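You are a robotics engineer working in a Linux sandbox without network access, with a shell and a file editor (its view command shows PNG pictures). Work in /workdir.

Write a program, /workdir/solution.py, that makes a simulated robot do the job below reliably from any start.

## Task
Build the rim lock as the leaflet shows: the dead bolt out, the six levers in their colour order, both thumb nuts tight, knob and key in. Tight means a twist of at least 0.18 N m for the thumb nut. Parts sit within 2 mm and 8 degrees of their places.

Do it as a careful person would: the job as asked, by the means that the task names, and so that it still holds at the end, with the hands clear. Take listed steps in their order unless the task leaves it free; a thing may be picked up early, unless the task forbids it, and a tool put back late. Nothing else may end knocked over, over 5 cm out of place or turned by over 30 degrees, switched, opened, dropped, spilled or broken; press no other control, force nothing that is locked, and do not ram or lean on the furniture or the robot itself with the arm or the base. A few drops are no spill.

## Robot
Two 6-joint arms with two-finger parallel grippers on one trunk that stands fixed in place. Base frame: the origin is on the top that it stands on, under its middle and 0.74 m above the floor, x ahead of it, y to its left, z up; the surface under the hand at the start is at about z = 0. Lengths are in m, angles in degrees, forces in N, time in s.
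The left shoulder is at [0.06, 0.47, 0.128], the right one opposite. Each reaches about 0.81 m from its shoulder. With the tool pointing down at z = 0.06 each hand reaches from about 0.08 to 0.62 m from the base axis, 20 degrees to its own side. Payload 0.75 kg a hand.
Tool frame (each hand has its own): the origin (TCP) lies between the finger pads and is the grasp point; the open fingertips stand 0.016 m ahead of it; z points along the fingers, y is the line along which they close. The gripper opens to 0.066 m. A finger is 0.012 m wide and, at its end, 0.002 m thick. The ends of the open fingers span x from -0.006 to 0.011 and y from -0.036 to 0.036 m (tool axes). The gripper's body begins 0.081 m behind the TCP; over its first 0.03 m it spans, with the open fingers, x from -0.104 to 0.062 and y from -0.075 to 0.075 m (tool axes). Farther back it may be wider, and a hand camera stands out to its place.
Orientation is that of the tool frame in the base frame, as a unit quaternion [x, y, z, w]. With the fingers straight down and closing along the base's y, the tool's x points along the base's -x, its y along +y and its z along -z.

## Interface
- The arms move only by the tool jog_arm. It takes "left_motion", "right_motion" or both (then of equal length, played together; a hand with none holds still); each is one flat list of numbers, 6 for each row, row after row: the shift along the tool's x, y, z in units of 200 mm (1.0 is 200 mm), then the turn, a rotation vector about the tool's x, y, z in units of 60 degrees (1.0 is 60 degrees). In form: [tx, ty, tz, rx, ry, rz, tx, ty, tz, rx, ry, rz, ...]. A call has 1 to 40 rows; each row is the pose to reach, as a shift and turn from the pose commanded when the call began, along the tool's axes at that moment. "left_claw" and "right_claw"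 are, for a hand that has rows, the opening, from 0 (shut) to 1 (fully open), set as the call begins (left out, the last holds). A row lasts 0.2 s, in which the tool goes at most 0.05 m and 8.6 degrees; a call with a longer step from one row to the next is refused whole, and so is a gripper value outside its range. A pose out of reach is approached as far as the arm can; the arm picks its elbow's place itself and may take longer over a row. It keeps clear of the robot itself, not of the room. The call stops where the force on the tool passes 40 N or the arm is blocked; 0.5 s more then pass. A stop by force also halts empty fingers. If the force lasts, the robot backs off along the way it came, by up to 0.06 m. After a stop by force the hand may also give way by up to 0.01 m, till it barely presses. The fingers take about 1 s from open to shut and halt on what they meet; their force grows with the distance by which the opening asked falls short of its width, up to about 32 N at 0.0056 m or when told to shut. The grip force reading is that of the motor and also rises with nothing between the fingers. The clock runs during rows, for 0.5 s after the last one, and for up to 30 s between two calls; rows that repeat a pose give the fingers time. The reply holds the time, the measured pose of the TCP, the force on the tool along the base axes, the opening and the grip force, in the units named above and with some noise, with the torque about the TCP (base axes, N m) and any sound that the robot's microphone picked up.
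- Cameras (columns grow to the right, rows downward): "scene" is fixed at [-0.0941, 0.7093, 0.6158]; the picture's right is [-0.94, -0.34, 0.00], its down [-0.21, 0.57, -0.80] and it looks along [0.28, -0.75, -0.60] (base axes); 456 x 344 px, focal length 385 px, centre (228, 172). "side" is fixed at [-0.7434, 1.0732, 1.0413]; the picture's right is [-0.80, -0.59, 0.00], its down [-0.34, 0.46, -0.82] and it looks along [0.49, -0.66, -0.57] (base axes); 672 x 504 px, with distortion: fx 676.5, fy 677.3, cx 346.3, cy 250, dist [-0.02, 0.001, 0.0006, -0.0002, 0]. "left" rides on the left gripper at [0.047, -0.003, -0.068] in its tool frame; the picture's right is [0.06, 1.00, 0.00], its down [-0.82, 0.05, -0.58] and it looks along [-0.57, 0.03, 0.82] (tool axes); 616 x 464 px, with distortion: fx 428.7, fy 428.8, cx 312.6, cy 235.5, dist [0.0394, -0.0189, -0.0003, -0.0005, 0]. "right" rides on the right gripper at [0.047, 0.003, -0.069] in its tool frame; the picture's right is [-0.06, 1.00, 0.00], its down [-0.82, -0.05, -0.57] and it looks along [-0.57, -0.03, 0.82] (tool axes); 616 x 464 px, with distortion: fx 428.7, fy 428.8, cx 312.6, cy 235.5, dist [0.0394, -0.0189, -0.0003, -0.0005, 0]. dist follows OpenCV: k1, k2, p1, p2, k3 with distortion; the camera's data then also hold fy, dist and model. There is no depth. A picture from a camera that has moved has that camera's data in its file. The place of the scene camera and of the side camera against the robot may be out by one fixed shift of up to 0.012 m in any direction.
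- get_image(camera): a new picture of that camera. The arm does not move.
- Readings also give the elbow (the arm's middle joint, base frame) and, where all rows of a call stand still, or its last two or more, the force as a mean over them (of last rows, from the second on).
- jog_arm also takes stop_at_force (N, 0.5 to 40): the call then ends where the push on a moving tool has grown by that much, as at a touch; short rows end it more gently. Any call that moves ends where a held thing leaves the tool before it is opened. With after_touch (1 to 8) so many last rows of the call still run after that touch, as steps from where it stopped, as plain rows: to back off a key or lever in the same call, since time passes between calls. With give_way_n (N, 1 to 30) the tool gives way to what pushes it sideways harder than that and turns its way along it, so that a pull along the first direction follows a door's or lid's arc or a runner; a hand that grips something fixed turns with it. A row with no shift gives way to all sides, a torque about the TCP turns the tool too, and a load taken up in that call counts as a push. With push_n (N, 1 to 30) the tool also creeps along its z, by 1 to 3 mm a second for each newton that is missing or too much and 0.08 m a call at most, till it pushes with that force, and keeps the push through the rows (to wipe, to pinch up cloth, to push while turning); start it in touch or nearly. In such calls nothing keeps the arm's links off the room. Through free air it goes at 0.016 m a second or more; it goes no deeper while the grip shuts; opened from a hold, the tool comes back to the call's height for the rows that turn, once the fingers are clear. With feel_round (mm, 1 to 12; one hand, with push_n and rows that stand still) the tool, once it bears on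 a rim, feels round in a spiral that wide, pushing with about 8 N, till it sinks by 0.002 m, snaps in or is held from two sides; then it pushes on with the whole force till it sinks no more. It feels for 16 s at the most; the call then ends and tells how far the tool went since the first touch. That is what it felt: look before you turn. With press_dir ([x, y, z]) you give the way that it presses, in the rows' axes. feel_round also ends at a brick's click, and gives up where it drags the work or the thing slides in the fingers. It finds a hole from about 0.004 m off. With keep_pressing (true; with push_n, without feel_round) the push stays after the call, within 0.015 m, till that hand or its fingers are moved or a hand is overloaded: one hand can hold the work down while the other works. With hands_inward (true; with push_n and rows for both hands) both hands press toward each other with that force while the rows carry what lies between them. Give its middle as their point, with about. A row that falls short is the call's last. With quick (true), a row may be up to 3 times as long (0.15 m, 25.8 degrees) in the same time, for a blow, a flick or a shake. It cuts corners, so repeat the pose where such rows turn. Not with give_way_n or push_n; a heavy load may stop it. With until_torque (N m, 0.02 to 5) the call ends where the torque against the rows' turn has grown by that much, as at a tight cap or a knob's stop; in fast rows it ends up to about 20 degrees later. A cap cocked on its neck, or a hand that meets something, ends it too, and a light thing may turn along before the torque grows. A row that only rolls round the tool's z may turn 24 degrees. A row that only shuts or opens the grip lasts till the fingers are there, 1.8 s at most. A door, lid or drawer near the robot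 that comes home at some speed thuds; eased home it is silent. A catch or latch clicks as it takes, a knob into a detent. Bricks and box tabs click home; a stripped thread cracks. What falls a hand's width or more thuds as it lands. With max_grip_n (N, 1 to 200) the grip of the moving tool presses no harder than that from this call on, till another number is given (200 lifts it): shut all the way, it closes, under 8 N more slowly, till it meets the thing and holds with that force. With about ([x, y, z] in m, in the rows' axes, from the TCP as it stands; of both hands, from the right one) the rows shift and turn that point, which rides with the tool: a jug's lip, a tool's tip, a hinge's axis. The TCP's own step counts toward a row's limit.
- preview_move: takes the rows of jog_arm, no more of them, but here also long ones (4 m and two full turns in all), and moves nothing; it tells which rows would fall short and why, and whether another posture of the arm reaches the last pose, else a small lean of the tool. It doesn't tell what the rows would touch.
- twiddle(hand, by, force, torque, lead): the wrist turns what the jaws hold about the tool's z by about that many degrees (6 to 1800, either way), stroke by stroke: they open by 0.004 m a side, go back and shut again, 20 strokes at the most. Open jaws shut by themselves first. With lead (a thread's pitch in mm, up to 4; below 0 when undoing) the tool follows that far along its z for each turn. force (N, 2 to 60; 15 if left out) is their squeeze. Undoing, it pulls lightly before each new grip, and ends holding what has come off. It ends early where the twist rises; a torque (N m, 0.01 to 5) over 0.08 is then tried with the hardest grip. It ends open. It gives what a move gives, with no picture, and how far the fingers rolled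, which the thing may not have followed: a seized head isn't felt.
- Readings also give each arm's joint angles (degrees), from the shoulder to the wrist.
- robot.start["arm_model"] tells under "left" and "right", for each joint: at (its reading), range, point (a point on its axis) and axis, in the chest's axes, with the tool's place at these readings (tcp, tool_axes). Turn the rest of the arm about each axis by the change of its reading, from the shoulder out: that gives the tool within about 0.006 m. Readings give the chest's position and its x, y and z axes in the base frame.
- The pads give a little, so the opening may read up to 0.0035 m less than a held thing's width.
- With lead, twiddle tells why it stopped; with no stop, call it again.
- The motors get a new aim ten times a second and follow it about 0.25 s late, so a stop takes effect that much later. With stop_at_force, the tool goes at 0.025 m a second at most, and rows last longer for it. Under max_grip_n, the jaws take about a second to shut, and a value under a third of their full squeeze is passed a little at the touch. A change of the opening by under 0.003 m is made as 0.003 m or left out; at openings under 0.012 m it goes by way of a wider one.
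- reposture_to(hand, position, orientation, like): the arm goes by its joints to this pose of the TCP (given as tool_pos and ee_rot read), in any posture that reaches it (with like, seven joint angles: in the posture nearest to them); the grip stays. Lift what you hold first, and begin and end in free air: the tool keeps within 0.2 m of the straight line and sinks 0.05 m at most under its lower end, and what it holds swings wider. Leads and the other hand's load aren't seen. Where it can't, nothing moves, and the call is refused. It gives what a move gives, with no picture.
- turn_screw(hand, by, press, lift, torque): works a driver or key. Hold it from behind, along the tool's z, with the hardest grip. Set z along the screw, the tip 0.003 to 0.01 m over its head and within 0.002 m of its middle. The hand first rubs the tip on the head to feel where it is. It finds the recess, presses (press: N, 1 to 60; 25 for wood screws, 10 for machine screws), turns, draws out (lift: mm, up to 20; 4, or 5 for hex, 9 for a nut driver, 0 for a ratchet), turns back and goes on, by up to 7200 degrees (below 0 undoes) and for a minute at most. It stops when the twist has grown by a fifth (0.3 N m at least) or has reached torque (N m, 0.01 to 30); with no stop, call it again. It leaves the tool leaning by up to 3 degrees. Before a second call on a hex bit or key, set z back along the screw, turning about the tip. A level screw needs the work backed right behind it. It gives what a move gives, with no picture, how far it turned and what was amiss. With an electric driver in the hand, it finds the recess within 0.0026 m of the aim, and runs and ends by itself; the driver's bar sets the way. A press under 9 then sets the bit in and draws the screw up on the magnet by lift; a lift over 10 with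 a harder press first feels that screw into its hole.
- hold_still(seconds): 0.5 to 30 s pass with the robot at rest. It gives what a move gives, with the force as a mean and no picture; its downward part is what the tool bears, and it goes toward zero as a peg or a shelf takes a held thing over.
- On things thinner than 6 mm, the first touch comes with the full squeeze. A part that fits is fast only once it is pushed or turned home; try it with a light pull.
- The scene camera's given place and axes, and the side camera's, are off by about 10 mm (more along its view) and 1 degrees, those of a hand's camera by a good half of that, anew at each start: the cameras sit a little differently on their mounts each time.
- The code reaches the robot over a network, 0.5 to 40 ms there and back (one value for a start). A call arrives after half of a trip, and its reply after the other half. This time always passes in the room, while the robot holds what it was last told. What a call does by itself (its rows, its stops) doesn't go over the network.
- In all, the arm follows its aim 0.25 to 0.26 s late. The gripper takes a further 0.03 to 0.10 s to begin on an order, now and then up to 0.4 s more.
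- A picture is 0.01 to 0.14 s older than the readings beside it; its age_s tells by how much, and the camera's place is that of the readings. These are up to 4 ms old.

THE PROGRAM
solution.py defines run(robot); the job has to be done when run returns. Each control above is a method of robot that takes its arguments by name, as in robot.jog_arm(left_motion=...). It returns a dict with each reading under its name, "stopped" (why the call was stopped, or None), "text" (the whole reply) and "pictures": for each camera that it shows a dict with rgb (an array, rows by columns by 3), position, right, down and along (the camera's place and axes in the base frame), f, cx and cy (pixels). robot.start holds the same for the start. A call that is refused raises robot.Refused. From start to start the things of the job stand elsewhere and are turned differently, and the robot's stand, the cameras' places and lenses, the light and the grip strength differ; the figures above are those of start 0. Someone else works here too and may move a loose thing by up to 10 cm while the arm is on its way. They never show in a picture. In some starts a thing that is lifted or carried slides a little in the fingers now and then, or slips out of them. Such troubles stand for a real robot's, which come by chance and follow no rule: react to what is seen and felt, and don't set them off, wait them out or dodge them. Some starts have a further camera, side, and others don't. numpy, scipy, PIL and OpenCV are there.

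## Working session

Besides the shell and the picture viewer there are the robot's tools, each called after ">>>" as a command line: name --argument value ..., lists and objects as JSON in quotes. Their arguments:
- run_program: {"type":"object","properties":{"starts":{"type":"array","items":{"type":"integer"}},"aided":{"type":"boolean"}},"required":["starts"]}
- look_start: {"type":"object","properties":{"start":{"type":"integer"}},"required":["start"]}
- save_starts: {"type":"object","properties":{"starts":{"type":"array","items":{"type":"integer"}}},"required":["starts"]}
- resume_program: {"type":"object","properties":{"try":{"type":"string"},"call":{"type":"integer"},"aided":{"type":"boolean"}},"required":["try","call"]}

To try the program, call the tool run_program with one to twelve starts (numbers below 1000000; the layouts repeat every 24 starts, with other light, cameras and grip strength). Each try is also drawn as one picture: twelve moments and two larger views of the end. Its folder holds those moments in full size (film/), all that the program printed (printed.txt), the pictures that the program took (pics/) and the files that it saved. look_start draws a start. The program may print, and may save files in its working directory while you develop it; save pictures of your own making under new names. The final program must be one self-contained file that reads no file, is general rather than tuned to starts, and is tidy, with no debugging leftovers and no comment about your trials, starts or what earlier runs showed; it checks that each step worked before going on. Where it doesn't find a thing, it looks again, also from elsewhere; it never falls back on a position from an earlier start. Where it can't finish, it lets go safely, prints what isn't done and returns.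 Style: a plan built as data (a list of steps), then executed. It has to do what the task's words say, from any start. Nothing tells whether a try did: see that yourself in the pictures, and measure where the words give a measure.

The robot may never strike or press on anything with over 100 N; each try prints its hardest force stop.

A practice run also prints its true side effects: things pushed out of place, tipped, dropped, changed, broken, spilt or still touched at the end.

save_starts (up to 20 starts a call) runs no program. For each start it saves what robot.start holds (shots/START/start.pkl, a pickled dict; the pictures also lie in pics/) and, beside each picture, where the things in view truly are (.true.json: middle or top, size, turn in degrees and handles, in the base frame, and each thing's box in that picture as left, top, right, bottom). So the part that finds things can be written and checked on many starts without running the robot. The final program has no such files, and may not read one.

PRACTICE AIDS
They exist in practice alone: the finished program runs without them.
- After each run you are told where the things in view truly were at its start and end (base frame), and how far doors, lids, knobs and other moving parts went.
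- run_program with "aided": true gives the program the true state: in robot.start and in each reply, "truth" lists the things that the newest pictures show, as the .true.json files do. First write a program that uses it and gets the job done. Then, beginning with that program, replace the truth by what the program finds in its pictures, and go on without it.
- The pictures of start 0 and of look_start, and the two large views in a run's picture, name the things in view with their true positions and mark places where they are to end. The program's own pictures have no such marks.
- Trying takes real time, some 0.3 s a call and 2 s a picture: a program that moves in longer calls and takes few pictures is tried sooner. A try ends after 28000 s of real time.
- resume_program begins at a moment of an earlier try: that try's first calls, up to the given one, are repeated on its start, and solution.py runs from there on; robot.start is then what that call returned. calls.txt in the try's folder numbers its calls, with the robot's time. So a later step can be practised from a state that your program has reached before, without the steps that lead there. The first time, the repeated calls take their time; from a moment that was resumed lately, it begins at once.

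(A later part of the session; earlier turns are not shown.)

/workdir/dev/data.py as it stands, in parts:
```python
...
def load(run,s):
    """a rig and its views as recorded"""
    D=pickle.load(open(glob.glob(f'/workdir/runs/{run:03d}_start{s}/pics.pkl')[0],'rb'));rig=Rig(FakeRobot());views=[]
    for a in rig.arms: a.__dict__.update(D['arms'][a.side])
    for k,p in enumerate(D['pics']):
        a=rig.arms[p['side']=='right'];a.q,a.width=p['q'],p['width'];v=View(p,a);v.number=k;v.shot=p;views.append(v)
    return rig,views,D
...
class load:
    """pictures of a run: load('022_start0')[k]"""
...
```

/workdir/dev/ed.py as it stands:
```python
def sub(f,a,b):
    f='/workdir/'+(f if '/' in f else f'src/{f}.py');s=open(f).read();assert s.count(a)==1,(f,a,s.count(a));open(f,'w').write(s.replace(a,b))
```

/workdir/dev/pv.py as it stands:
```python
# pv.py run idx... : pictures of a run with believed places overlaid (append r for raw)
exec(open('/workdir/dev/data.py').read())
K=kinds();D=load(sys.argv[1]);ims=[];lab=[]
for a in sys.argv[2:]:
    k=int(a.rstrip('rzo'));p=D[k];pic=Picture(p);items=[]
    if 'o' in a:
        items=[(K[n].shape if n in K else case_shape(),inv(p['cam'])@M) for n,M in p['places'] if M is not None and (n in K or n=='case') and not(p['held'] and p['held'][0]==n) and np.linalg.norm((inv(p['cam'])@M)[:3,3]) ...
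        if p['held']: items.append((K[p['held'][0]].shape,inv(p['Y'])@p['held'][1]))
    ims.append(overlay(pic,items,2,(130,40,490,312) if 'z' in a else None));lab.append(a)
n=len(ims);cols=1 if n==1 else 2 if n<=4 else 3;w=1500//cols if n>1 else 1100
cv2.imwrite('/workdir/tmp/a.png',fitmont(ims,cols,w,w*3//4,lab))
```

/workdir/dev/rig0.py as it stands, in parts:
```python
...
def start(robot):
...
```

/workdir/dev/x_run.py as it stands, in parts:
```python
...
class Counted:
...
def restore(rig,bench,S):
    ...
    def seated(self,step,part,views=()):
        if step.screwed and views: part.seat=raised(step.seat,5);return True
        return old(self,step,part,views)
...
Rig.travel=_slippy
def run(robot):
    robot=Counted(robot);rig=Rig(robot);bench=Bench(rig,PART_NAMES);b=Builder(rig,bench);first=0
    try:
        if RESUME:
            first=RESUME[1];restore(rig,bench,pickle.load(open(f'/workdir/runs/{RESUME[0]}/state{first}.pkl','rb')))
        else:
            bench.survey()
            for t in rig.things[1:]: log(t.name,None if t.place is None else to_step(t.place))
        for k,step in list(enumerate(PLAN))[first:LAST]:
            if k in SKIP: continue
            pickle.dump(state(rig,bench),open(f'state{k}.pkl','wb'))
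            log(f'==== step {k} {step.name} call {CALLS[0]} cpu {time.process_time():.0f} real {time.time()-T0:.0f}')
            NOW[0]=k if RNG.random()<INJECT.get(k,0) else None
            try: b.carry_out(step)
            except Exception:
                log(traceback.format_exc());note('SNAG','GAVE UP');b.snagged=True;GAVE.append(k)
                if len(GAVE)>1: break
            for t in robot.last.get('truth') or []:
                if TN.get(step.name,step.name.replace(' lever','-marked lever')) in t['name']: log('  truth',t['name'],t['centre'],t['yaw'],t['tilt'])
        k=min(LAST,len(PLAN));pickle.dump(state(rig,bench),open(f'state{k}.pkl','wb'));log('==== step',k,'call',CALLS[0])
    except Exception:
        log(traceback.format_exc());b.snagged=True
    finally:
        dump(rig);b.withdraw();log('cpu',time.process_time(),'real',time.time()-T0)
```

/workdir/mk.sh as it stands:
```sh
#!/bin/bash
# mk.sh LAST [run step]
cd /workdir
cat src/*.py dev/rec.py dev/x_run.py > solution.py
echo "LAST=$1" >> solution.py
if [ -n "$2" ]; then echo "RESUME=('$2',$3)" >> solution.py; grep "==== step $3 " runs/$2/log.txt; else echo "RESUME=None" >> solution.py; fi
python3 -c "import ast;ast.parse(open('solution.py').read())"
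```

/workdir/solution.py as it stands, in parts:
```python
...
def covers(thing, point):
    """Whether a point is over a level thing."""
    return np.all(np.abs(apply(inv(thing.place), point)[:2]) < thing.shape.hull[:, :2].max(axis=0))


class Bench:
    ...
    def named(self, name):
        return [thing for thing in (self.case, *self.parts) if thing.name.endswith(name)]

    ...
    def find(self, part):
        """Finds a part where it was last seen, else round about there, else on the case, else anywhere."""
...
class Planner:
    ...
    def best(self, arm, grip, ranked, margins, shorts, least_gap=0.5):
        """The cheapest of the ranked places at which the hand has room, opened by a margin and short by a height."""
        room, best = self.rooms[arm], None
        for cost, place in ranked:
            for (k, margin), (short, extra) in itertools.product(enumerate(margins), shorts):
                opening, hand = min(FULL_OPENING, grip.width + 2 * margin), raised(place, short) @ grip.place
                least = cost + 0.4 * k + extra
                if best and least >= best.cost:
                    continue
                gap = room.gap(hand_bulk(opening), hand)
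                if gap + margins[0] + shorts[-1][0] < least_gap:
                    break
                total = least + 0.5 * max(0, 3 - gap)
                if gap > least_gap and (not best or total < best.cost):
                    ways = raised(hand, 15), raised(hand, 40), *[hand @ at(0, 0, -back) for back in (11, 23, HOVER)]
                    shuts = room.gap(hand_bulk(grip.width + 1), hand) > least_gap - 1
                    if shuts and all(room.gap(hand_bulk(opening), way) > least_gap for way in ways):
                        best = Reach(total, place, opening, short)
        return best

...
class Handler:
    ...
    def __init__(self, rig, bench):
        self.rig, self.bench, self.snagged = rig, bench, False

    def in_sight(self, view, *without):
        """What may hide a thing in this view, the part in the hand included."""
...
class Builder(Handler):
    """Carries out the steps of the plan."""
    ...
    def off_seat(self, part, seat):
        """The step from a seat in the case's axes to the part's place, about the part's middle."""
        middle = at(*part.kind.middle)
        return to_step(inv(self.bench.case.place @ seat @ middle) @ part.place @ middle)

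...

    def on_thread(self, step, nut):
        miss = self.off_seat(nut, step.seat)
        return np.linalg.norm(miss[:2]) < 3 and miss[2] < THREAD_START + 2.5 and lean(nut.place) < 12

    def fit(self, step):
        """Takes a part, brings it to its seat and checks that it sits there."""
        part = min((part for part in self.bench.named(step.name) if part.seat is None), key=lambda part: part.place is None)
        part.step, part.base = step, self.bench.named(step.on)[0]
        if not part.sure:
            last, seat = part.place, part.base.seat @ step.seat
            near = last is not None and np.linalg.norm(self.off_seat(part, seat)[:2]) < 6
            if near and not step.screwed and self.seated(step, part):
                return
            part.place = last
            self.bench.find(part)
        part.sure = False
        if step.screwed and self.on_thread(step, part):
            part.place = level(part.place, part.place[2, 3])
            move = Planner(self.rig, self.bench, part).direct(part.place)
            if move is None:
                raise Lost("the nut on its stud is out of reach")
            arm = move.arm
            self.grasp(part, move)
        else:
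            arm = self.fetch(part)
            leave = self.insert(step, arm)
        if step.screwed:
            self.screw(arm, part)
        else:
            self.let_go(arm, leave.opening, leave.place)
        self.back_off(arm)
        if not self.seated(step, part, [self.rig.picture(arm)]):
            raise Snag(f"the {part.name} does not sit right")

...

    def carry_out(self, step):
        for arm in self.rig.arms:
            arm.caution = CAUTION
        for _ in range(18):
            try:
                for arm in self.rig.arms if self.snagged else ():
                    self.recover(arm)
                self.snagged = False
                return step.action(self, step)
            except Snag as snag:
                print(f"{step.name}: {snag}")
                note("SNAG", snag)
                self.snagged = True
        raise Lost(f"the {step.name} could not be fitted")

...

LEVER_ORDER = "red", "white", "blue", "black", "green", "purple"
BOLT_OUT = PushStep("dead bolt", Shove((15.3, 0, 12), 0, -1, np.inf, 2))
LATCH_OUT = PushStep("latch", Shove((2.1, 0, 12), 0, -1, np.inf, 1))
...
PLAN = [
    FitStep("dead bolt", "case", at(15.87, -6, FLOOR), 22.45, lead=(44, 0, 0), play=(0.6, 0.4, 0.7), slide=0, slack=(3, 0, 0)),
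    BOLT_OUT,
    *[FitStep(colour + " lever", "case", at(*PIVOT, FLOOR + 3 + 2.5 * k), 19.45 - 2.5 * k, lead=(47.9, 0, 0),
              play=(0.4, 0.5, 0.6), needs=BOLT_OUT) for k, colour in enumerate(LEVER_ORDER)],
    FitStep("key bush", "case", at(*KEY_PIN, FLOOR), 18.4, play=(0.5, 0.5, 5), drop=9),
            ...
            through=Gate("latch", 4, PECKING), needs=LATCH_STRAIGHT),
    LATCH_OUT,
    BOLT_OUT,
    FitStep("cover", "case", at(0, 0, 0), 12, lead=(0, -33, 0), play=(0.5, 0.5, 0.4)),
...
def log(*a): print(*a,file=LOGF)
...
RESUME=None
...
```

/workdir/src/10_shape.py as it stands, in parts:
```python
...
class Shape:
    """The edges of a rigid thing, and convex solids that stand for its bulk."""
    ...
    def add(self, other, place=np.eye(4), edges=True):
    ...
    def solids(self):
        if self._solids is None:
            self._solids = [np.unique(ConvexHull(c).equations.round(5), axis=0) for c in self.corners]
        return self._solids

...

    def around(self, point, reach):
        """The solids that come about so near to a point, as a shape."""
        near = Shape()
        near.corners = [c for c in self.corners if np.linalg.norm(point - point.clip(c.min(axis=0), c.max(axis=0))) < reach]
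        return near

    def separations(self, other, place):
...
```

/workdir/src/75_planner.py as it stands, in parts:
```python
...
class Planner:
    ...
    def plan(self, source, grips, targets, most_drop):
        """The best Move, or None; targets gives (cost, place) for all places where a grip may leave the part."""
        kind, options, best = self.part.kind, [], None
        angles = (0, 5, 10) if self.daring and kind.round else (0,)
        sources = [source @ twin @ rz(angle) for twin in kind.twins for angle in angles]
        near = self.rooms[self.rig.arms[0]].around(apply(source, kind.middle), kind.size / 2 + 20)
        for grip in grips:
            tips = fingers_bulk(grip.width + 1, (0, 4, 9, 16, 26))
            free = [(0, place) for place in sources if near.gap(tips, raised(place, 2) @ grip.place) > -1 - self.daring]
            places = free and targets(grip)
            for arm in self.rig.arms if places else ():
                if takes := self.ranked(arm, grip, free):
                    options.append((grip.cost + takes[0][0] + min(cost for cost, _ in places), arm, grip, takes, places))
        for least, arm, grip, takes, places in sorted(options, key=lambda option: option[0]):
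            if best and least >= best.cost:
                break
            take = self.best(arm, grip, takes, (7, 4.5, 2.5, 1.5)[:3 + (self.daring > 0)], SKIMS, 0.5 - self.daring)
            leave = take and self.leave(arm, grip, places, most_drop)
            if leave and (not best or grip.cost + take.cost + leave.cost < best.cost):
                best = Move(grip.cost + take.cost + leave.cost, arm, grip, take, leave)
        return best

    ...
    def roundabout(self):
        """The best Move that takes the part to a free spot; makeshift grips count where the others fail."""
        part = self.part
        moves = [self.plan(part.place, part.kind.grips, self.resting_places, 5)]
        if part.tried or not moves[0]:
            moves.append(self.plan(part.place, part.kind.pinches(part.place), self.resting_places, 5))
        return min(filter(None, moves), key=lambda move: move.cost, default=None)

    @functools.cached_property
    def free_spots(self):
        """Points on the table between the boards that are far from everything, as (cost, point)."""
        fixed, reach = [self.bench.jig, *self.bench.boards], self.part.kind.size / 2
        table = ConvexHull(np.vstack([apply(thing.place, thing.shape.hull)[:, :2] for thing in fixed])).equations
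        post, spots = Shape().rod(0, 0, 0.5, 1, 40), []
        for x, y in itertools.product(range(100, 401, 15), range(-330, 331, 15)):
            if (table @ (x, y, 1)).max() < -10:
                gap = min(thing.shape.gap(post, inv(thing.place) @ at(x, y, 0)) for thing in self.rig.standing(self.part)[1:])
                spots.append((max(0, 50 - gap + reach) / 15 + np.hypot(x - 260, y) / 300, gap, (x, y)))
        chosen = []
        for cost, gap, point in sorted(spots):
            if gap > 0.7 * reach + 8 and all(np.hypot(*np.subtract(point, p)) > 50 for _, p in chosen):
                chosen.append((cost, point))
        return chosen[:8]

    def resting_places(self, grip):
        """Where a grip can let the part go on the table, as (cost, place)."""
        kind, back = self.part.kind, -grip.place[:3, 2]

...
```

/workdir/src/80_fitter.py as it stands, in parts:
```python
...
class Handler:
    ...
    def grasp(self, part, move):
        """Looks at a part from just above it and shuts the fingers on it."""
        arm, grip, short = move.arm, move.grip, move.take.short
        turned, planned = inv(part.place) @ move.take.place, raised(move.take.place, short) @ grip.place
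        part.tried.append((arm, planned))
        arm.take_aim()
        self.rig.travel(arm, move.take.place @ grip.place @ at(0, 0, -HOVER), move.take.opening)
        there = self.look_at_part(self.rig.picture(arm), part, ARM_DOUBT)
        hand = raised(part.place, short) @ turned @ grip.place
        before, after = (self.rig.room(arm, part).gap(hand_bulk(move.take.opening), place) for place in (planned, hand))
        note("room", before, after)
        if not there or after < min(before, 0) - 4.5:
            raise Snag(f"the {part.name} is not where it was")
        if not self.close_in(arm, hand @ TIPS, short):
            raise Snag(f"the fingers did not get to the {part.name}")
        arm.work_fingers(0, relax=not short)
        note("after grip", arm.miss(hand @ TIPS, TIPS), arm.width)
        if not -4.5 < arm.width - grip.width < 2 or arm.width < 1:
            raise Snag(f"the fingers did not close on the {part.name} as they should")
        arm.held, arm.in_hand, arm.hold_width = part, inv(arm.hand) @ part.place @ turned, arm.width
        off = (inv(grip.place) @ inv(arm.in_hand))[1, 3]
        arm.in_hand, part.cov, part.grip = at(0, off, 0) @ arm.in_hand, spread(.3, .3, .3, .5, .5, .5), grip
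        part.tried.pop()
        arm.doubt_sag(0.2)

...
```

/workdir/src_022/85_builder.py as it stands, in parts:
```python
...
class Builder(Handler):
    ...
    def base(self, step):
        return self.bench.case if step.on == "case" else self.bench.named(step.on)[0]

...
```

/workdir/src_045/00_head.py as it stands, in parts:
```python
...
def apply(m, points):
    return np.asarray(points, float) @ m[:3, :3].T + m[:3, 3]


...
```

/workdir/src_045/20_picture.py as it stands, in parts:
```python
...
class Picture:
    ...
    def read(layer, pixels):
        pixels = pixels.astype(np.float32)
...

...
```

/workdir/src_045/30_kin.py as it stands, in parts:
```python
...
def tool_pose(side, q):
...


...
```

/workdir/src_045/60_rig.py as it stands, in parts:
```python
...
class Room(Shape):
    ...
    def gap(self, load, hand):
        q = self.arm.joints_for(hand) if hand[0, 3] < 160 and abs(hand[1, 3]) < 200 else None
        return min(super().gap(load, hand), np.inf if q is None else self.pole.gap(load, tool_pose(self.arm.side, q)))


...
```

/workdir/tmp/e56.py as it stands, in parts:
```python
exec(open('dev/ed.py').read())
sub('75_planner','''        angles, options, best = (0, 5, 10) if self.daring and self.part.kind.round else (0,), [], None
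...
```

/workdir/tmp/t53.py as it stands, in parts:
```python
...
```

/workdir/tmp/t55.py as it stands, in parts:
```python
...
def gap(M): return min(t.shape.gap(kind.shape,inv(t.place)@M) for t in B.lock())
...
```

```bash
cd /workdir && (timeout 100 python3 -m cProfile -s cumtime tmp/t55.py 12 0 1 | grep -v "^$" | head -32 | cut -c1-130) > tmp/o1.txt & (timeout 100 python3 -m cProfile -s cumtime /workdir/tmp/t55.py 9 0 4 | grep -v "^$"| head -24 | cut -c1-130); wait; cat /workdir/tmp/o1.txt
```

```text
  1.2 [36. 35.] 0 6 14
  1.2 [39. 24.] 0 30 21
  3 [-35. -34.] 0 146 7
  3 [-5. 22.] 0 -18 26
packing washer Counter({1.2: 2, 3: 2})
         3546347 function calls (3531700 primitive calls) in 69.150 seconds
   Ordered by: cumulative time
   ncalls  tottime  percall  cumtime  percall filename:lineno(function)
    398/1    0.010    0.000   69.152   69.152 {built-in method builtins.exec}
        1    0.005    0.005   69.152   69.152 t55.py:1(<module>)
       22    0.050    0.002   68.149    3.098 75_planner.py:76(plan)
    66447    2.449    0.000   65.929    0.001 10_shape.py:96(gap)
   132894   49.550    0.000   62.165    0.000 10_shape.py:86(separations)
       52    0.176    0.003   61.872    1.190 75_planner.py:50(best)
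     3954    0.091    0.000   61.499    0.016 60_rig.py:20(gap)
       10    0.001    0.000   55.262    5.526 75_planner.py:98(direct)
       10    0.000    0.000   18.951    1.895 75_planner.py:70(leave)
        6    0.001    0.000   12.890    2.148 75_planner.py:103(roundabout)
   265788   10.579    0.000   10.579    0.000 {method 'reduceat' of 'numpy.ufunc' objects}
        9    0.006    0.001    3.791    0.421 75_planner.py:127(resting_places)
        3    0.000    0.000    3.756    1.252 functools.py:1009(__get__)
        3    0.040    0.013    3.756    1.252 75_planner.py:111(free_spots)
    23410    0.043    0.000    3.735    0.000 {built-in method builtins.min}
    54999    0.126    0.000    3.661    0.000 75_planner.py:119(<genexpr>)
  6 [ 26. -30.] 0 -146 70
latch spring Counter({6: 1})
         3219700 function calls (3205054 primitive calls) in 70.677 seconds
   Ordered by: cumulative time
   ncalls  tottime  percall  cumtime  percall filename:lineno(function)
    398/1    0.011    0.000   70.678   70.678 {built-in method builtins.exec}
        1    0.006    0.006   70.678   70.678 t55.py:1(<module>)
       10    0.033    0.003   69.514    6.951 75_planner.py:76(plan)
    53316    2.613    0.000   66.770    0.001 10_shape.py:96(gap)
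      178    0.172    0.001   64.228    0.361 75_planner.py:50(best)
     4158    0.116    0.000   63.873    0.015 60_rig.py:20(gap)
   106632   50.085    0.000   62.951    0.001 10_shape.py:86(separations)
        3    0.013    0.004   47.255   15.752 75_planner.py:103(roundabout)
        4    0.001    0.000   22.352    5.588 75_planner.py:98(direct)
   213264   11.387    0.000   11.387    0.000 {method 'reduceat' of 'numpy.ufunc' objects}
        8    0.000    0.000    3.626    0.453 75_planner.py:70(leave)
       72    0.058    0.001    2.682    0.037 75_planner.py:127(resting_places)
    22010    0.035    0.000    2.534    0.000 {built-in method builtins.min}
        2    0.000    0.000    2.422    1.211 functools.py:1009(__get__)
        2    0.017    0.009    2.421    1.211 75_planner.py:111(free_spots)
    36666    0.084    0.000    2.375    0.000 75_planner.py:119(<genexpr>)
      248    0.001    0.000    1.934    0.008 {built-in method builtins.all}
      144    0.005    0.000    1.930    0.013 75_planner.py:66(<genexpr>)
       56    0.003    0.000    1.563    0.028 __init__.py:1(<module>)
    97218    0.535    0.000    1.435    0.000 00_head.py:48(inv)
   184412    0.352    0.000    1.024    0.000 00_head.py:36(at)
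     3288    0.055    0.000    1.011    0.000 50_arm.py:65(joints_for)
   100542    0.368    0.000    0.924    0.000 00_head.py:42(pose)
   110412    0.875    0.000    0.899    0.000 00_head.py:52(apply)
   228896    0.534    0.000    0.796    0.000 _twodim_base_impl.py:176(eye)
     3288    0.312    0.000    0.655    0.000 30_kin.py:25(joint_angles)
       81    0.435    0.005    0.599    0.007 10_shape.py:70(solids)
```

```bash
cd /workdir && cat > tmp/e57.py <<'EOF'
exec(open('dev/ed.py').read())
sub('10_shape','''    def around(self, point, reach):
        """The solids that come about so near to a point, as a shape."""
        near = Shape()
        near.corners = [c for c in self.corners if np.linalg.norm(point - point.clip(c.min(axis=0), c.max(axis=0))) < reach]
        return near
''','''    @functools.cached_property
    def bounds(self):
        return np.array([[end(c, axis=0) for c in self.corners] for end in (np.min, np.max)])

    def around(self, other, place, reach):
        """A shape of the solids that may come within reach of another at this place, or else of the nearest one."""
        (low, high), (begin, end) = self.bounds[:, :, None], Shape().add(other, place, edges=False).bounds
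        away = np.linalg.norm(np.maximum(low - end, begin - high).clip(0), axis=2).min(axis=1)
        near, chosen = Shape(), np.flatnonzero(away <= max(reach, away.min()))
        near.corners, near._solids = [self.corners[k] for k in chosen], [self.solids[k] for k in chosen]
        return near
''')
sub('75_planner','''.around(apply(source, kind.middle), kind.size / 2 + 20)''','''.around(kind.shape, source, 20)''')
sub('60_rig','''        return min(super().gap(load, hand), np.inf if q is None else self.pole.gap(load, tool_pose(self.arm.side, q)))''','''        from_pole = np.inf if q is None else self.pole.gap(load, tool_pose(self.arm.side, q))
        return min(self.around(load, hand, 13).gap(load, hand), from_pole)''')
EOF
python3 tmp/e57.py; grep -n "room.gap\|room.*\.gap(" src/*.py | cut -c1-170 | grep -v "> [0-9]\b" 
(timeout 60 python3 tmp/t55.py 12 0 20; timeout 40 python3 tmp/t53.py ) > tmp/o1.txt 2>&1 & (timeout 30 python3 tmp/t55.py 8 0 15; timeout 30 python3 tmp/t55.py 9 0 15;timeout 40 python3 tmp/t55.py 14 0 8) > tmp/o2.txt 2>&1; wait; cat tmp/o1.txt tmp/o2.txt
```

```text
src/60_rig.py:98:                    and all(room.gap(load, hand) > min(0, room.gap(load, start)) - 1 for hand in up[:-1] + down[1:-1])):
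src/60_rig.py:104:        least, park, seen, queue = min(3, room.gap(load, hand)), PARK[arm.side], set(), [(0, [(0, 0, 0)])]
src/60_rig.py:161:            if not hidden and room.gap(load, hand) > 12 and self.way(arm, hand, FULL_OPENING):
src/75_planner.py:59:                gap = room.gap(hand_bulk(opening), hand)
src/75_planner.py:65:                    shuts = room.gap(hand_bulk(grip.width + 1), hand) > least_gap - 1
src/75_planner.py:66:                    if shuts and all(room.gap(hand_bulk(opening), way) > least_gap for way in ways):
src/80_fitter.py:130:        before, after = (self.rig.room(arm, part).gap(hand_bulk(move.take.opening), place) for place in (planned, hand))
src/80_fitter.py:211:        depth = next(depth for depth in itertools.count(0, 2) if room.gap(load, raised(start, -depth - 2)) < 0)
src/85_builder.py:116:        angles = [a for a in range(-165, 166, 15) if room.gap(load, arm.fix @ arm.chain(np.r_[arm.q[:5], a])[-1]) < 1]
src/85_builder.py:239:                gap = min(touch, *[room.gap(fingers, tips @ inv(TIPS)) for tips in (raised(start, 30), start, end)])
  6 [ 26. -30.] 0 -146 7
  3 [ 19. -24.] 0 10 6
  3 [-49. -10.] 0 -87 5
  3 [-40. -20.] 0 -31 4
  3 [ 23. -33.] 0 11 6
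  3 [ 21. -29.] 0 -168 4
  3 [-29.  23.] 0 117 6
  3 [-25. -27.] 0 166 9
  3 [ 25. -27.] 0 167 6
  3 [ 25. -25.] 0 7 4
045_start1031 711 0.1 2 None ('right', 13.9, 'pt', [41.0, -5.0, 14.0], 'w', np.float64(37.4), np.float64(51.4), 0, 'tilt', 21, 16, 'lean', 0, 'gap', 8.2)
045_start1026 318 0.1 2 None ('left', 44.9, 'pt', [-12.0, -0.0, 2.0], 'w', np.float64(26.0), np.float64(35.0), 0, 'tilt', 40, 52, 'lean', 88, 'gap', 2.9)
045_start1007 363 0.0 7 None ('right', 22.9, 'pt', [35.0, 10.0, 1.0], 'w', np.float64(2.5), np.float64(7.5), 0, 'tilt', 36, 46, 'lean', 44, 'gap', 1.0)
  6 [-30.  32.] 0 -77 14
  3 [-21. -25.] 90 21 8
  3 [-35. -34.] 0 146 1
  3 [-5. 22.] 0 -18 2
  3 [-28. -22.] 0 -158 1
  6 [-32. -32.] 0 -40 3
  3 [-21. -27.] 0 -2 4
  3 [-29. -30.] 0 -50 1
  3 [ 25. -28.] 0 -119 4
packing washer Counter({1.2: 6, 3: 6, 0: 2, 6: 1})
  3 [ 27. -33.] 120 174 3
follower Counter({0: 7, 3: 1})
```

```bash
cd /workdir && cat > tmp/e58.py <<'EOF'
exec(open('dev/ed.py').read())
sub('75_planner','''total = least + 0.5 * max(0, 3 - gap)''','''total = least + 0.5 * max(0, 3 - gap) + 3 * max(0, -gap)''')
sub('80_fitter','''        self.rig, self.bench, self.snagged = rig, bench, False
''','''        self.rig, self.bench, self.snagged = rig, bench, False
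        self.fished = False  # whether the fingers have gone into the case for a stray part
''')
sub('80_fitter','''        part.tried.append((arm, planned))
''','''        part.tried.append((arm, planned))
        self.fished |= covers(self.bench.case, planned[:3, 3])
''')
sub('85_builder','''    def on_thread(self, step, nut):''','''    def lies_home(self, part):
        """Whether a part that was last seen near its seat proves to sit there."""
        belief, step = (part.place, part.cov), part.step
        near = part.place is not None and np.linalg.norm(self.off_seat(part, part.base.seat @ step.seat)[:2]) < 6
        if near and not step.screwed and self.seated(step, part):
            return True
        part.place, part.cov = belief
        return False

    def on_thread(self, step, nut):''')
sub('85_builder','''            last, seat = part.place, part.base.seat @ step.seat
            near = last is not None and np.linalg.norm(self.off_seat(part, seat)[:2]) < 6
            if near and not step.screwed and self.seated(step, part):
                return
            part.place = last
            self.bench.find(part)
''','''            if self.lies_home(part):
                return
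            self.bench.find(part)
            if self.lies_home(part):
                return
''')
sub('85_builder','''    def carry_out(self, step):''','''    def look_over(self, step):
        """If the fingers have had to fish in the case, fits again what they may have knocked off its seat."""
        for part in (self.bench.named(name)[0] for name in step.names if self.fished):
            part.seat = None
            self.carry_out(part.step)

    def carry_out(self, step):''')
sub('90_plan','''LEVER_ORDER = ''','''class CheckStep:
    """Parts that lie loose in the case are made sure of before the cover hides them."""
    action = staticmethod(Builder.look_over)

    def __init__(self, *names):
        self.name, self.names = "check of the open case", names


LEVER_ORDER = ''')
sub('90_plan','''    LATCH_OUT,
    BOLT_OUT,''','''    CheckStep("packing washer", "latch spring"),
    LATCH_OUT,
    BOLT_OUT,''')
sub('dev/x_run.py','''        if RESUME:
            first=RESUME[1]''','''        if DROPPED:
            name,first,call,LAST=min(DROPPED,key=lambda d:abs(float(open(f'/workdir/runs/{d[0]}/calls.txt').read().split('\\n')[d[2]-1].split()[1])-robot.start['time_s']))
            restore(rig,bench,pickle.load(open(f'/workdir/runs/{name}/state{first}.pkl','rb')));CALLS[0]=call;log(name)
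            part=[p for p in bench.named(PLAN[first].name) if p.seat is None][0];part.sure=False;b.snagged=True
            P=[p for p in pickle.load(open(f'/workdir/runs/{name}/pics.pkl','rb'))['pics'] if p['call']>call][0];part.place=dict(P['places'])[part.name]
            for a in rig.arms: a.read(robot.start)
            for st in PLAN[:first]:
                for p in bench.named(st.name) if isinstance(st,FitStep) else (): p.step,p.base=st,bench.named(st.on)[0]
        elif RESUME:
            first=RESUME[1]''')
sub('dev/x_run.py','''def run(robot):
''','''DROPPED=[]
def run(robot):
    global LAST
''')
EOF
python3 tmp/e58.py; python3 final.py; head -3 runs/045_start1031/calls.txt; ./mk.sh 99; cat >> solution.py <<'EOF'
DROPPED=[('045_start1031',0,84,2),('045_start1007',6,236,7),('045_start1026',10,394,12),('045_start1013',12,521,16)]
EOF
```

```text
unused ['_', 'run']
2616 lines; longest 132 over 130: [2075] over 120: 59
1 6.6 s reposture_to
2 12.5 s reposture_to
3 15.1 s jog_arm
```

>>> resume_program --try "045_start1007" --call 236 --aided true

```text
start 1007: the program ran to its end; ended at 542 s after 64 calls; force stops 0; side effects: none; picture: runs/046_start1007/film.png
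truly, at the start (base frame, m): dead bolt middle [0.03, -0.208, 0.031], turned -91.0 degrees; red-marked lever middle [0.084, 0.194, 0.021], turned -103.0 degrees; white-marked lever middle [0.05, 0.303, 0.021], turned -103.0 degrees; blue-marked lever middle [0.14, 0.181, 0.021], turned -103.0 degrees; black-marked lever middle [0.106, 0.29, 0.021], turned -103.0 degrees; green-marked lever middle [0.027, 0.207, 0.021], turned -103.0 degrees; purple-marked lever middle [0.163, 0.276, 0.021], turned -103.0 degrees; packing washer middle [0.146, -0.307, 0.022], turned -91.0 degrees; key bush middle [0.324, -0.168, 0.007], turned 90.0 degrees; latch bolt middle [0.086, -0.21, 0.029], turned -91.0 degrees; knob follower middle [0.238, -0.387, 0.012], turned -13.0 degrees; latch spring middle [0.029, -0.314, 0.016], turned 179.0 degrees; rim lock cover middle [0.295, 0.213, 0.03], turned -83.0 degrees; door knob middle [0.341, 0.056, 0.034], turned 146.0 degrees; pipe key middle [0.147, -0.24, 0.042], turned -91.0 degrees; thumb nut middle [0.235, -0.166, 0.007], turned 89.0 degrees
truly, at the end (base frame, m): dead bolt middle [0.177, -0.024, 0.022], turned -90.0 degrees; red-marked lever middle [0.18, 0.006, 0.015], turned -88.0 degrees; white-marked lever middle [0.179, 0.006, 0.018], turned -90.0 degrees; blue-marked lever middle [0.179, 0.006, 0.02], turned -88.0 degrees; black-marked lever middle [0.179, 0.006, 0.023], turned -89.0 degrees; green-marked lever middle [0.179, 0.006, 0.025], turned -90.0 degrees; purple-marked lever middle [0.163, 0.276, 0.021], turned -103.0 degrees; packing washer middle [0.146, -0.307, 0.022], turned -91.0 degrees; key bush middle [0.324, -0.168, 0.007], turned 90.0 degrees; latch bolt middle [0.086, -0.21, 0.029], turned -91.0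 degrees; knob follower middle [0.238, -0.387, 0.012], turned -13.0 degrees; latch spring middle [0.029, -0.314, 0.017], turned 179.0 degrees; rim lock cover middle [0.295, 0.213, 0.03], turned -83.0 degrees; door knob middle [0.341, 0.056, 0.034], turned 146.0 degrees; pipe key middle [0.147, -0.24, 0.042], turned -91.0 degrees; thumb nut middle [0.235, -0.166, 0.007], turned 89.0 degrees
```

```bash
cd /workdir; cut -c1-150 runs/046_start1007/log.txt | grep -v "False False\|   call \| lower"
```

```text
045_start1007
==== step 6 green lever call 236 cpu 1 real 315
[241 p0] case 0.7 1134 [-1.24 -0.95  0.58 -0.1   0.12  0.28]
[241 p0] green lever 0.52 311 [ 0.35 -0.32 -1.53 -0.53 -0.21  0.93]
[248 p3] inspect green lever 3 0.53 [160.12  25.    21.91  42.1  -40.61 -81.64] 2
[248 p3] move None
[248 p3] aside ('right', np.float64(23.0), np.float64(7.5), 0, np.float64(8.5), 0, 37, 46)
[253 p4] green lever 0.76 97 [ 0.64 -0.45 -0.58 -0.31 -0.12  0.05]
[253 p4] room 0.8 0.1
[255 p4]   closing [-0.94  0.12  1.66] [ 3.2  3.5 -1.4]
[256 p4] before grip [ 0.44 -0.1   0.56  0.21  0.03  0.08] 0 [1.2 3.2 0.7]
[258 p4] after grip [ 0.29 -0.29  0.5   0.24 -0.01  0.08] 1.4
[260 p5] in hand 0.82 49 [-0.5  -0.11  0.3   0.35  0.96  0.22]
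[260 p5] set down [ 350.    -86.41    8.22   -0.36  -67.22 -166.37] 44.0 0 46.6
[275 p7] inspect green lever 2 0.83 [350.77 -89.62  -2.27  -0.18   0.71 171.42] 2
[275 p7] move ('right', np.float64(4.8), 38, 2, 30, 1.5, 0, 0)
[275 p7] - None
[279 p8] green lever 0.96 256 [ 0.23 -2.5  -1.78  0.11 -0.26  0.33]
[279 p8] room 0.75 -0.87
[281 p8]   closing [-0.44 -0.45  1.55] [0.  0.6 1.2]
[283 p8] before grip [-0.56 -0.4  -1.16  0.49  0.25  0.05] 2 [-0.5  1.6  5.7]
[285 p8] after grip [ 0.05  0.94 -0.73  0.22  0.45  0.12] 22.8
[288 p9] in hand 0.9 248 [-0.25  0.05 -0.19  0.15 -0.04 -0.04]
[288 p9] case 0.79 171 [-0.14 -0.95  0.11 -0.21  0.03  0.14]
[289 p9] over [ -0.86  -0.12 -12.29  -0.     0.66   0.24] 1.5
[299 p10] case 0.75 474 [ 0.16  0.73 -0.22  0.06 -0.02 -0.13]
[299 p10] green lever 0.93 198 [ 0.06 -0.04  0.32  0.09  0.26 -0.51]
[299 p10] seated [ 0.07 -0.27  0.21  0.09  0.26 -0.51] 0.98
  truth green-marked lever [0.179, 0.006, 0.025] -90.0 0
==== step 7 call 299
cpu 41.26459521 real 476.02560234069824
```

>>> resume_program --try "045_start1026" --call 394 --aided true

```text
start 1026: the program ran to its end; ended at 1337 s after 193 calls; force stops 0; side effects: none; picture: runs/047_start1026/film.png
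truly, at the start (base frame, m): dead bolt middle [0.058, -0.214, 0.031], turned -90.0 degrees; red-marked lever middle [0.099, 0.198, 0.021], turned -92.0 degrees; white-marked lever middle [0.045, 0.298, 0.021], turned -92.0 degrees; blue-marked lever middle [0.157, 0.196, 0.021], turned -92.0 degrees; black-marked lever middle [0.103, 0.296, 0.021], turned -92.0 degrees; green-marked lever middle [0.041, 0.2, 0.021], turned -92.0 degrees; purple-marked lever middle [0.161, 0.294, 0.021], turned -92.0 degrees; packing washer middle [0.177, -0.31, 0.022], turned -90.0 degrees; key bush middle [0.28, 0.023, 0.005], turned -21.0 degrees; latch bolt middle [0.114, -0.214, 0.029], turned -90.0 degrees; knob follower middle [0.108, -0.057, 0.012], turned 134.0 degrees; latch spring middle [0.059, -0.32, 0.016], turned -180.0 degrees; rim lock cover middle [0.276, 0.184, 0.03], turned -94.0 degrees; door knob middle [0.345, -0.052, 0.034], turned -166.0 degrees; pipe key middle [0.176, -0.243, 0.042], turned -90.0 degrees; thumb nut middle [0.231, -0.204, 0.007], turned -152.0 degrees
truly, at the end (base frame, m): dead bolt middle [0.176, -0.026, 0.022], turned -89.0 degrees; red-marked lever middle [0.178, 0.004, 0.015], turned -91.0 degrees; white-marked lever middle [0.178, 0.004, 0.018], turned -91.0 degrees; blue-marked lever middle [0.178, 0.005, 0.02], turned -91.0 degrees; black-marked lever middle [0.178, 0.004, 0.022], turned -91.0 degrees; green-marked lever middle [0.179, 0.005, 0.025], turned -88.0 degrees; purple-marked lever middle [0.179, 0.005, 0.027], turned -89.0 degrees; packing washer middle [0.176, 0.025, 0.03], turned -31.0 degrees; key bush middle [0.152, -0.008, 0.016], turned -66.0 degrees; latch bolt middle [0.311, 0.032, 0.009], turned 49.0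 degrees; knob follower middle [0.108, -0.057, 0.012], turned 134.0 degrees; latch spring middle [0.06, -0.319, 0.017], turned -180.0 degrees; rim lock cover middle [0.276, 0.184, 0.03], turned -94.0 degrees; door knob middle [0.335, -0.028, 0.013], turned -174.0 degrees; pipe key middle [0.177, -0.243, 0.042], turned -90.0 degrees; thumb nut middle [0.231, -0.204, 0.007], turned -152.0 degrees
```

>>> resume_program --try "045_start1013" --call 521 --aided true

```text
start 1013: the program ran to its end; ended at 3304 s after 786 calls; force stops 1, the hardest at 40 N; side effects: none; picture: runs/048_start1013/film.png
truly, at the start (base frame, m): dead bolt middle [0.042, -0.192, 0.031], turned -101.0 degrees; red-marked lever middle [0.106, 0.196, 0.021], turned -92.0 degrees; white-marked lever middle [0.052, 0.296, 0.021], turned -92.0 degrees; blue-marked lever middle [0.164, 0.194, 0.021], turned -92.0 degrees; black-marked lever middle [0.109, 0.294, 0.021], turned -92.0 degrees; green-marked lever middle [0.048, 0.198, 0.021], turned -92.0 degrees; purple-marked lever middle [0.167, 0.292, 0.021], turned -92.0 degrees; key bush middle [0.386, -0.184, 0.005], turned 87.0 degrees; latch bolt middle [0.096, -0.204, 0.029], turned -101.0 degrees; knob follower middle [0.282, -0.353, 0.024], turned 139.0 degrees; latch spring middle [0.022, -0.297, 0.016], turned 169.0 degrees; rim lock cover middle [0.297, 0.209, 0.03], turned -88.0 degrees; door knob middle [0.338, -0.011, 0.034], turned -155.0 degrees; pipe key middle [0.152, -0.245, 0.042], turned -101.0 degrees; thumb nut middle [0.387, -0.288, 0.007], turned 167.0 degrees; thumb nut middle [0.264, -0.132, 0.007], turned -176.0 degrees
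truly, at the end (base frame, m): dead bolt middle [0.18, -0.024, 0.026], turned -86.0 degrees; red-marked lever middle [0.181, 0.007, 0.02], turned -86.0 degrees; white-marked lever middle [0.181, 0.007, 0.023], turned -86.0 degrees; blue-marked lever middle [0.181, 0.007, 0.025], turned -86.0 degrees; black-marked lever middle [0.18, 0.007, 0.027], turned -86.0 degrees; green-marked lever middle [0.18, 0.007, 0.03], turned -87.0 degrees; purple-marked lever middle [0.18, 0.007, 0.032], turned -87.0 degrees; packing washer middle [0.176, 0.026, 0.035], turned -63.0 degrees; key bush middle [0.156, -0.007, 0.018], turned -106.0 degrees; latch bolt middle [0.215, -0.033, 0.028], turned -84.0 degrees; knob follower middle [0.213, -0.01, 0.029], turned -85.0 degrees; latch spring middle [0.156, -0.039, 0.017], turned -143.0 degrees; rim lock cover middle [0.297, 0.209, 0.03], turned -88.0 degrees; door knob middle [0.338, -0.011, 0.034], turned -155.0 degrees; pipe key middle [0.152, -0.245, 0.042], turned -101.0 degrees; thumb nut middle [0.387, -0.288, 0.007], turned 167.0 degrees
latch spring: the fingers did not get to the latch spring
latch spring: the fingers did not get to the latch spring
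latch spring: the fingers did not get to the latch spring
latch spring: the fingers did not get to the latch spring
latch spring: the fingers did not get to the latch spring
latch spring: the fingers did not get to the latch spring
latch spring: the fingers did not get to the latch spring
latch spring: the fingers did not get to the latch spring
latch spring: the fingers did not get to the latch spring
latch spring: the fingers did not get to the latch spring
latch spring: the fingers did not get to the latch spring
latch spring: the fingers did not get to the latch spring
latch spring: the fingers did not get to the latch spring
latch spring: the fingers did not get to the latch spring
latch spring: the fingers did not get to the latch spring
latch spring: the fingers did not get to the latch spring
latch spring: the fingers did not get to the latch spring
latch spring: the fingers did not get to the latch spring
latch spring: the latch spring is not where it was
latch spring: the fingers did not get to the latch spring
latch spring: the fingers did not get to the latch spring
latch spring: the fingers did not get to the latch spring
latch spring: the latch spring is not where it was
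latch spring: the fingers did not get to the latch spring
latch spring: the latch spring is not where it was
latch spring: the fingers did not get to the latch spring
latch spring: the fingers did not get to the latch spring
latch spring: the fingers did not get to the latch spring
latch spring: the fingers did not get to the latch spring
latch spring: the fingers did not get to the latch spring
latch spring: the fingers did not close on the latch spring as they should
latch spring: the fingers did not get to the latch spring
latch spring: the fingers did not get to the latch spring
latch spring: the fingers did not get to the latch spring
latch spring: the arm was stopped: stopped in row 4 (left hand): the force on the tool passed its limit at 40 N (the readings are from after the stop); the commanded pose is now the measured one
latch spring: the fingers did not get to the latch spring
```

```bash
cd /workdir; cut -c1-170 runs/047_start1026/log.txt | sed 's/np.float64//g' | grep -v "False False\|   call \| lower\|closing\|room" | tail -42; cut -c1-150 runs/048_start1013/log.txt | sed 's/np.float64//g' | grep -v "False False\|   call \| lower\|closing\|None" | head -48
```

```text
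[443 p8] inspect latch 5 0.4 [ 309.11   27.75   18.05 -163.85  -73.62   -1.1 ] 5
[458 p13] inspect latch 2 0.34 [ 309.54   26.88   18.49 -163.94  -73.8    -1.33] 2
[461 p14] inspect latch 3 0.37 [ 309.56   27.93   18.24 -163.95  -73.82   -1.48] 3
[465 p15] inspect latch 4 0.38 [ 309.49   28.19   18.46 -163.74  -73.7    -1.24] 4
[469 p16] inspect latch 5 0.37 [ 309.49   27.18   17.82 -163.85  -73.76   -1.05] 5
Traceback (most recent call last):
  File "solution.py", line 2737, in run
    try: b.carry_out(step)
         ~~~~~~~~~~~^^^^^^
  File "solution.py", line 2522, in carry_out
    return step.action(self, step)
           ~~~~~~~~~~~^^^^^^^^^^^^
  File "solution.py", line 2442, in fit
    arm = self.fetch(part)
  File "solution.py", line 2242, in fetch
    self.bench.find(part)
    ~~~~~~~~~~~~~~~^^^^^^
  File "solution.py", line 1826, in find
    raise (Snag if tried else Lost)(f"the {part.name} was not found")
<run_path>.Lost: the latch was not found

[580 p64] SNAG GAVE UP
  truth latch bolt [0.311, 0.032, 0.009] 49.0 179
==== step 11 latch call 580 cpu 417 real 1494
Traceback (most recent call last):
  File "solution.py", line 2737, in run
    try: b.carry_out(step)
         ~~~~~~~~~~~^^^^^^
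  File "solution.py", line 2522, in carry_out
    return step.action(self, step)
           ~~~~~~~~~~~^^^^^^^^^^^^
  File "solution.py", line 2494, in push_home
    views += filter(None, [self.look_at_seat(part, part.seat, views[-1:])])
                           ~~~~~~~~~~~~~~~~~^^^^^^^^^^^^^^^^^^^^^^^^^^^^^
  File "solution.py", line 2396, in look_at_seat
    point = apply(self.bench.case.place @ seat, part.kind.patch).mean(axis=0)
                  ~~~~~~~~~~~~~~~~~~~~~~^~~~~~
ValueError: matmul: Input operand 1 does not have enough dimensions (has 0, gufunc core with signature (n?,k),(k,m?)->(n?,m?) requires 1)

[582 p64] SNAG GAVE UP
==== step 12 call 582
cpu 416.849128462 real 1510.3042409420013
045_start1013
==== step 12 latch spring call 521 cpu 1 real 782
[530 p2] inspect latch spring 3 0.47 [162.38 -29.94  17.17  -5.89   4.18 130.43] 3
[530 p2] move ('left', (18.7), 23, 2, 15, 0, 6, 12)
[530 p2] aside ('left', (19.3), 23, 2, 15, 0, 6, 0)
[533 p3] latch spring 0.49 111 [ 0.15  0.08 -0.04 -0.25 -0.94  0.42]
[533 p3] room -3.9 -3.77
[535 p3] before grip [ 0.7   0.82 11.72 -0.22  0.14 -0.2 ] 2 [-2.2  4.  12.7]
[535 p3] SNAG the fingers did not get to the latch spring
[545 p6] inspect latch spring 3 0.56 [150.9  -17.66  14.27 -14.29   3.3  130.22] 1
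[547 p7] inspect latch spring 4 0.61 [162.82 -31.51  16.34  -1.51  -1.69 130.45] 2
[547 p7] move ('right', (17.7), 23, 0, 15, 0, 2, 12)
[547 p7] aside ('left', (18.6), 23, 0, 15, 0, 2, 0)
[550 p8] latch spring 0.42 124 [ 0.52 -0.5   0.21 -0.3   0.2   0.22]
[550 p8] room -4.46 -4.82
[553 p8] before grip [ 0.91  0.5  12.96 -0.89  0.57  0.13] 0 [-2.3 -3.  18.5]
[553 p8] SNAG the fingers did not get to the latch spring
[564 p11] inspect latch spring 3 0.55 [162.64 -30.03  16.98  -3.14  -0.93 132.14] 3
[564 p11] aside ('left', (27.6), (33.0), 2, (36.0), 1.5, 13, 26)
[569 p12] latch spring 0.45 61 [ 0.26 -1.78 -1.34  0.15  0.26 -0.23]
[569 p12] room -2.45 -4.08
[573 p12] before grip [-0.44 -3.4   4.4   0.43  1.39  0.33] 2 [ 2.5 -1.3  8.2]
[573 p12] SNAG the fingers did not get to the latch spring
[584 p15] inspect latch spring 3 0.58 [161.83 -30.31  16.85  -9.56   3.2  130.66] 2
[584 p15] move ('right', (19.5), 23, 2, 15, 0, 8, 12)
[584 p15] aside ('right', (20.5), 23, 2, 15, 0, 8, 0)
[588 p16] latch spring 0.41 106 [ 0.01 -0.1   0.12 -2.05 -1.63  1.17]
[588 p16] room -4.03 -3.87
[592 p16] before grip [ 0.92 -0.61 10.8   0.3  -0.27 -0.18] 2 [-1.2 -2.6 15.4]
[592 p16] SNAG the fingers did not get to the latch spring
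[601 p19] inspect latch spring 3 0.49 [162.12 -30.53  16.23 -13.35   6.14 130.89] 3
[601 p19] move ('left', (18.7), 18.0, 0, 15, 0, 0, 17)
[601 p19] aside ('left', (19.1), 18.0, 0, 15, 0, 0, 8)
[607 p20] latch spring 0.58 121 [ 0.67 -0.66  0.32 -0.03 -0.2  -0.1 ]
[607 p20] room -3.73 -3.95
[609 p20] before grip [-0.58 -0.08 13.93  0.23 -0.64  0.02] 0 [-1.2  2.5 15.9]
[609 p20] SNAG the fingers did not get to the latch spring
[622 p23] inspect latch spring 3 0.57 [161.01 -29.03  16.21 -14.47   5.89 130.8 ] 3
[622 p23] move ('left', (32.9), 23, 0, 15, 0, 1, 17)
[622 p23] aside ('left', (22.5), 18.0, 0, 15, 0, 1, 8)
[626 p24] latch spring 0.47 97 [-1.8   0.03  0.22 -0.2  -0.13 -0.11]
[626 p24] room -2.8 -2.95
[628 p24] before grip [-0.63  1.26 10.64 -0.38  0.29  0.25] 0 [-0.7 -0.2 14.4]
[628 p24] SNAG the fingers did not get to the latch spring
[638 p27] inspect latch spring 3 0.57 [161.78 -29.97  16.67 -10.79   2.94 130.84] 3
[638 p27] move ('left', (33.9), 23, 2, 15, 0, 9, 12)
[638 p27] aside ('right', (23.9), (17.7), 2, (14.7), 0, 1, 1)
[642 p28] latch spring 0.52 98 [-0.29  0.02  0.08  0.25 -0.15 -0.1 ]
```

```bash
cd /workdir && cut -c1-170 runs/047_start1026/log.txt | sed 's/np.float64//g' | grep -v "False False\|   call \|closing" | head -24; python3 dev/pv.py 047_start1026 3o 4z 5z 6oz
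```

```text
045_start1026
==== step 10 latch call 394 cpu 1 real 759
[401 p1] inspect latch 2 0.63 [ 147.43 -192.07   30.11  161.29  -79.52    1.19] 2
[401 p1] move None
[401 p1] aside ('left', (45.1), (35.0), 0, (32.0), 0, 40, 52)
[406 p2] latch 0.71 415 [-0.65 -0.62  0.62  0.04  0.87 -0.08]
[406 p2] room 2.5 2.77
[416 p2] before grip [-0.19  0.25 -0.64  0.11  1.32  0.17] 0 [0.  0.8 0. ]
[418 p2] after grip [ 0.13 -0.17 -0.61  0.26  1.41  0.01] 25.3
[420 p3] in hand 0.69 338 [-0.06  0.11  0.09  0.13 -0.11  0.22]
[420 p3] set down [310.1   30.1   18.28 166.33  67.9   -1.26] 179.13 3 40.43
[424 p3]   lower 0 [ -0.03   1.41 -10.09   0.36   0.11   0.16] [ 1.5 -2.2 -1. ]
[425 p3]   lower 1 [ 0.16  0.31 -5.45  0.11 -0.08  0.6 ] [ 2.2 -4.5 -0.5]
[426 p3]   lower 0 [ 0.23 -0.1  -2.06 -0.16 -0.23  0.55] [-1.3  7.1  0.8]
[435 p5] inspect latch 2 0.36 [ 310.     27.81   18.46 -163.93  -73.62   -1.04] 2
[437 p6] inspect latch 3 0.37 [ 309.97   27.85   18.53 -163.89  -73.65   -1.11] 3
[441 p7] inspect latch 4 0.4 [ 309.01   27.62   17.86 -163.95  -73.49   -1.13] 4
[443 p8] inspect latch 5 0.4 [ 309.11   27.75   18.05 -163.85  -73.62   -1.1 ] 5
[458 p13] inspect latch 2 0.34 [ 309.54   26.88   18.49 -163.94  -73.8    -1.33] 2
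[461 p14] inspect latch 3 0.37 [ 309.56   27.93   18.24 -163.95  -73.82   -1.48] 3
[465 p15] inspect latch 4 0.38 [ 309.49   28.19   18.46 -163.74  -73.7    -1.24] 4
[469 p16] inspect latch 5 0.37 [ 309.49   27.18   17.82 -163.85  -73.76   -1.05] 5
Traceback (most recent call last):
  File "solution.py", line 2737, in run
```

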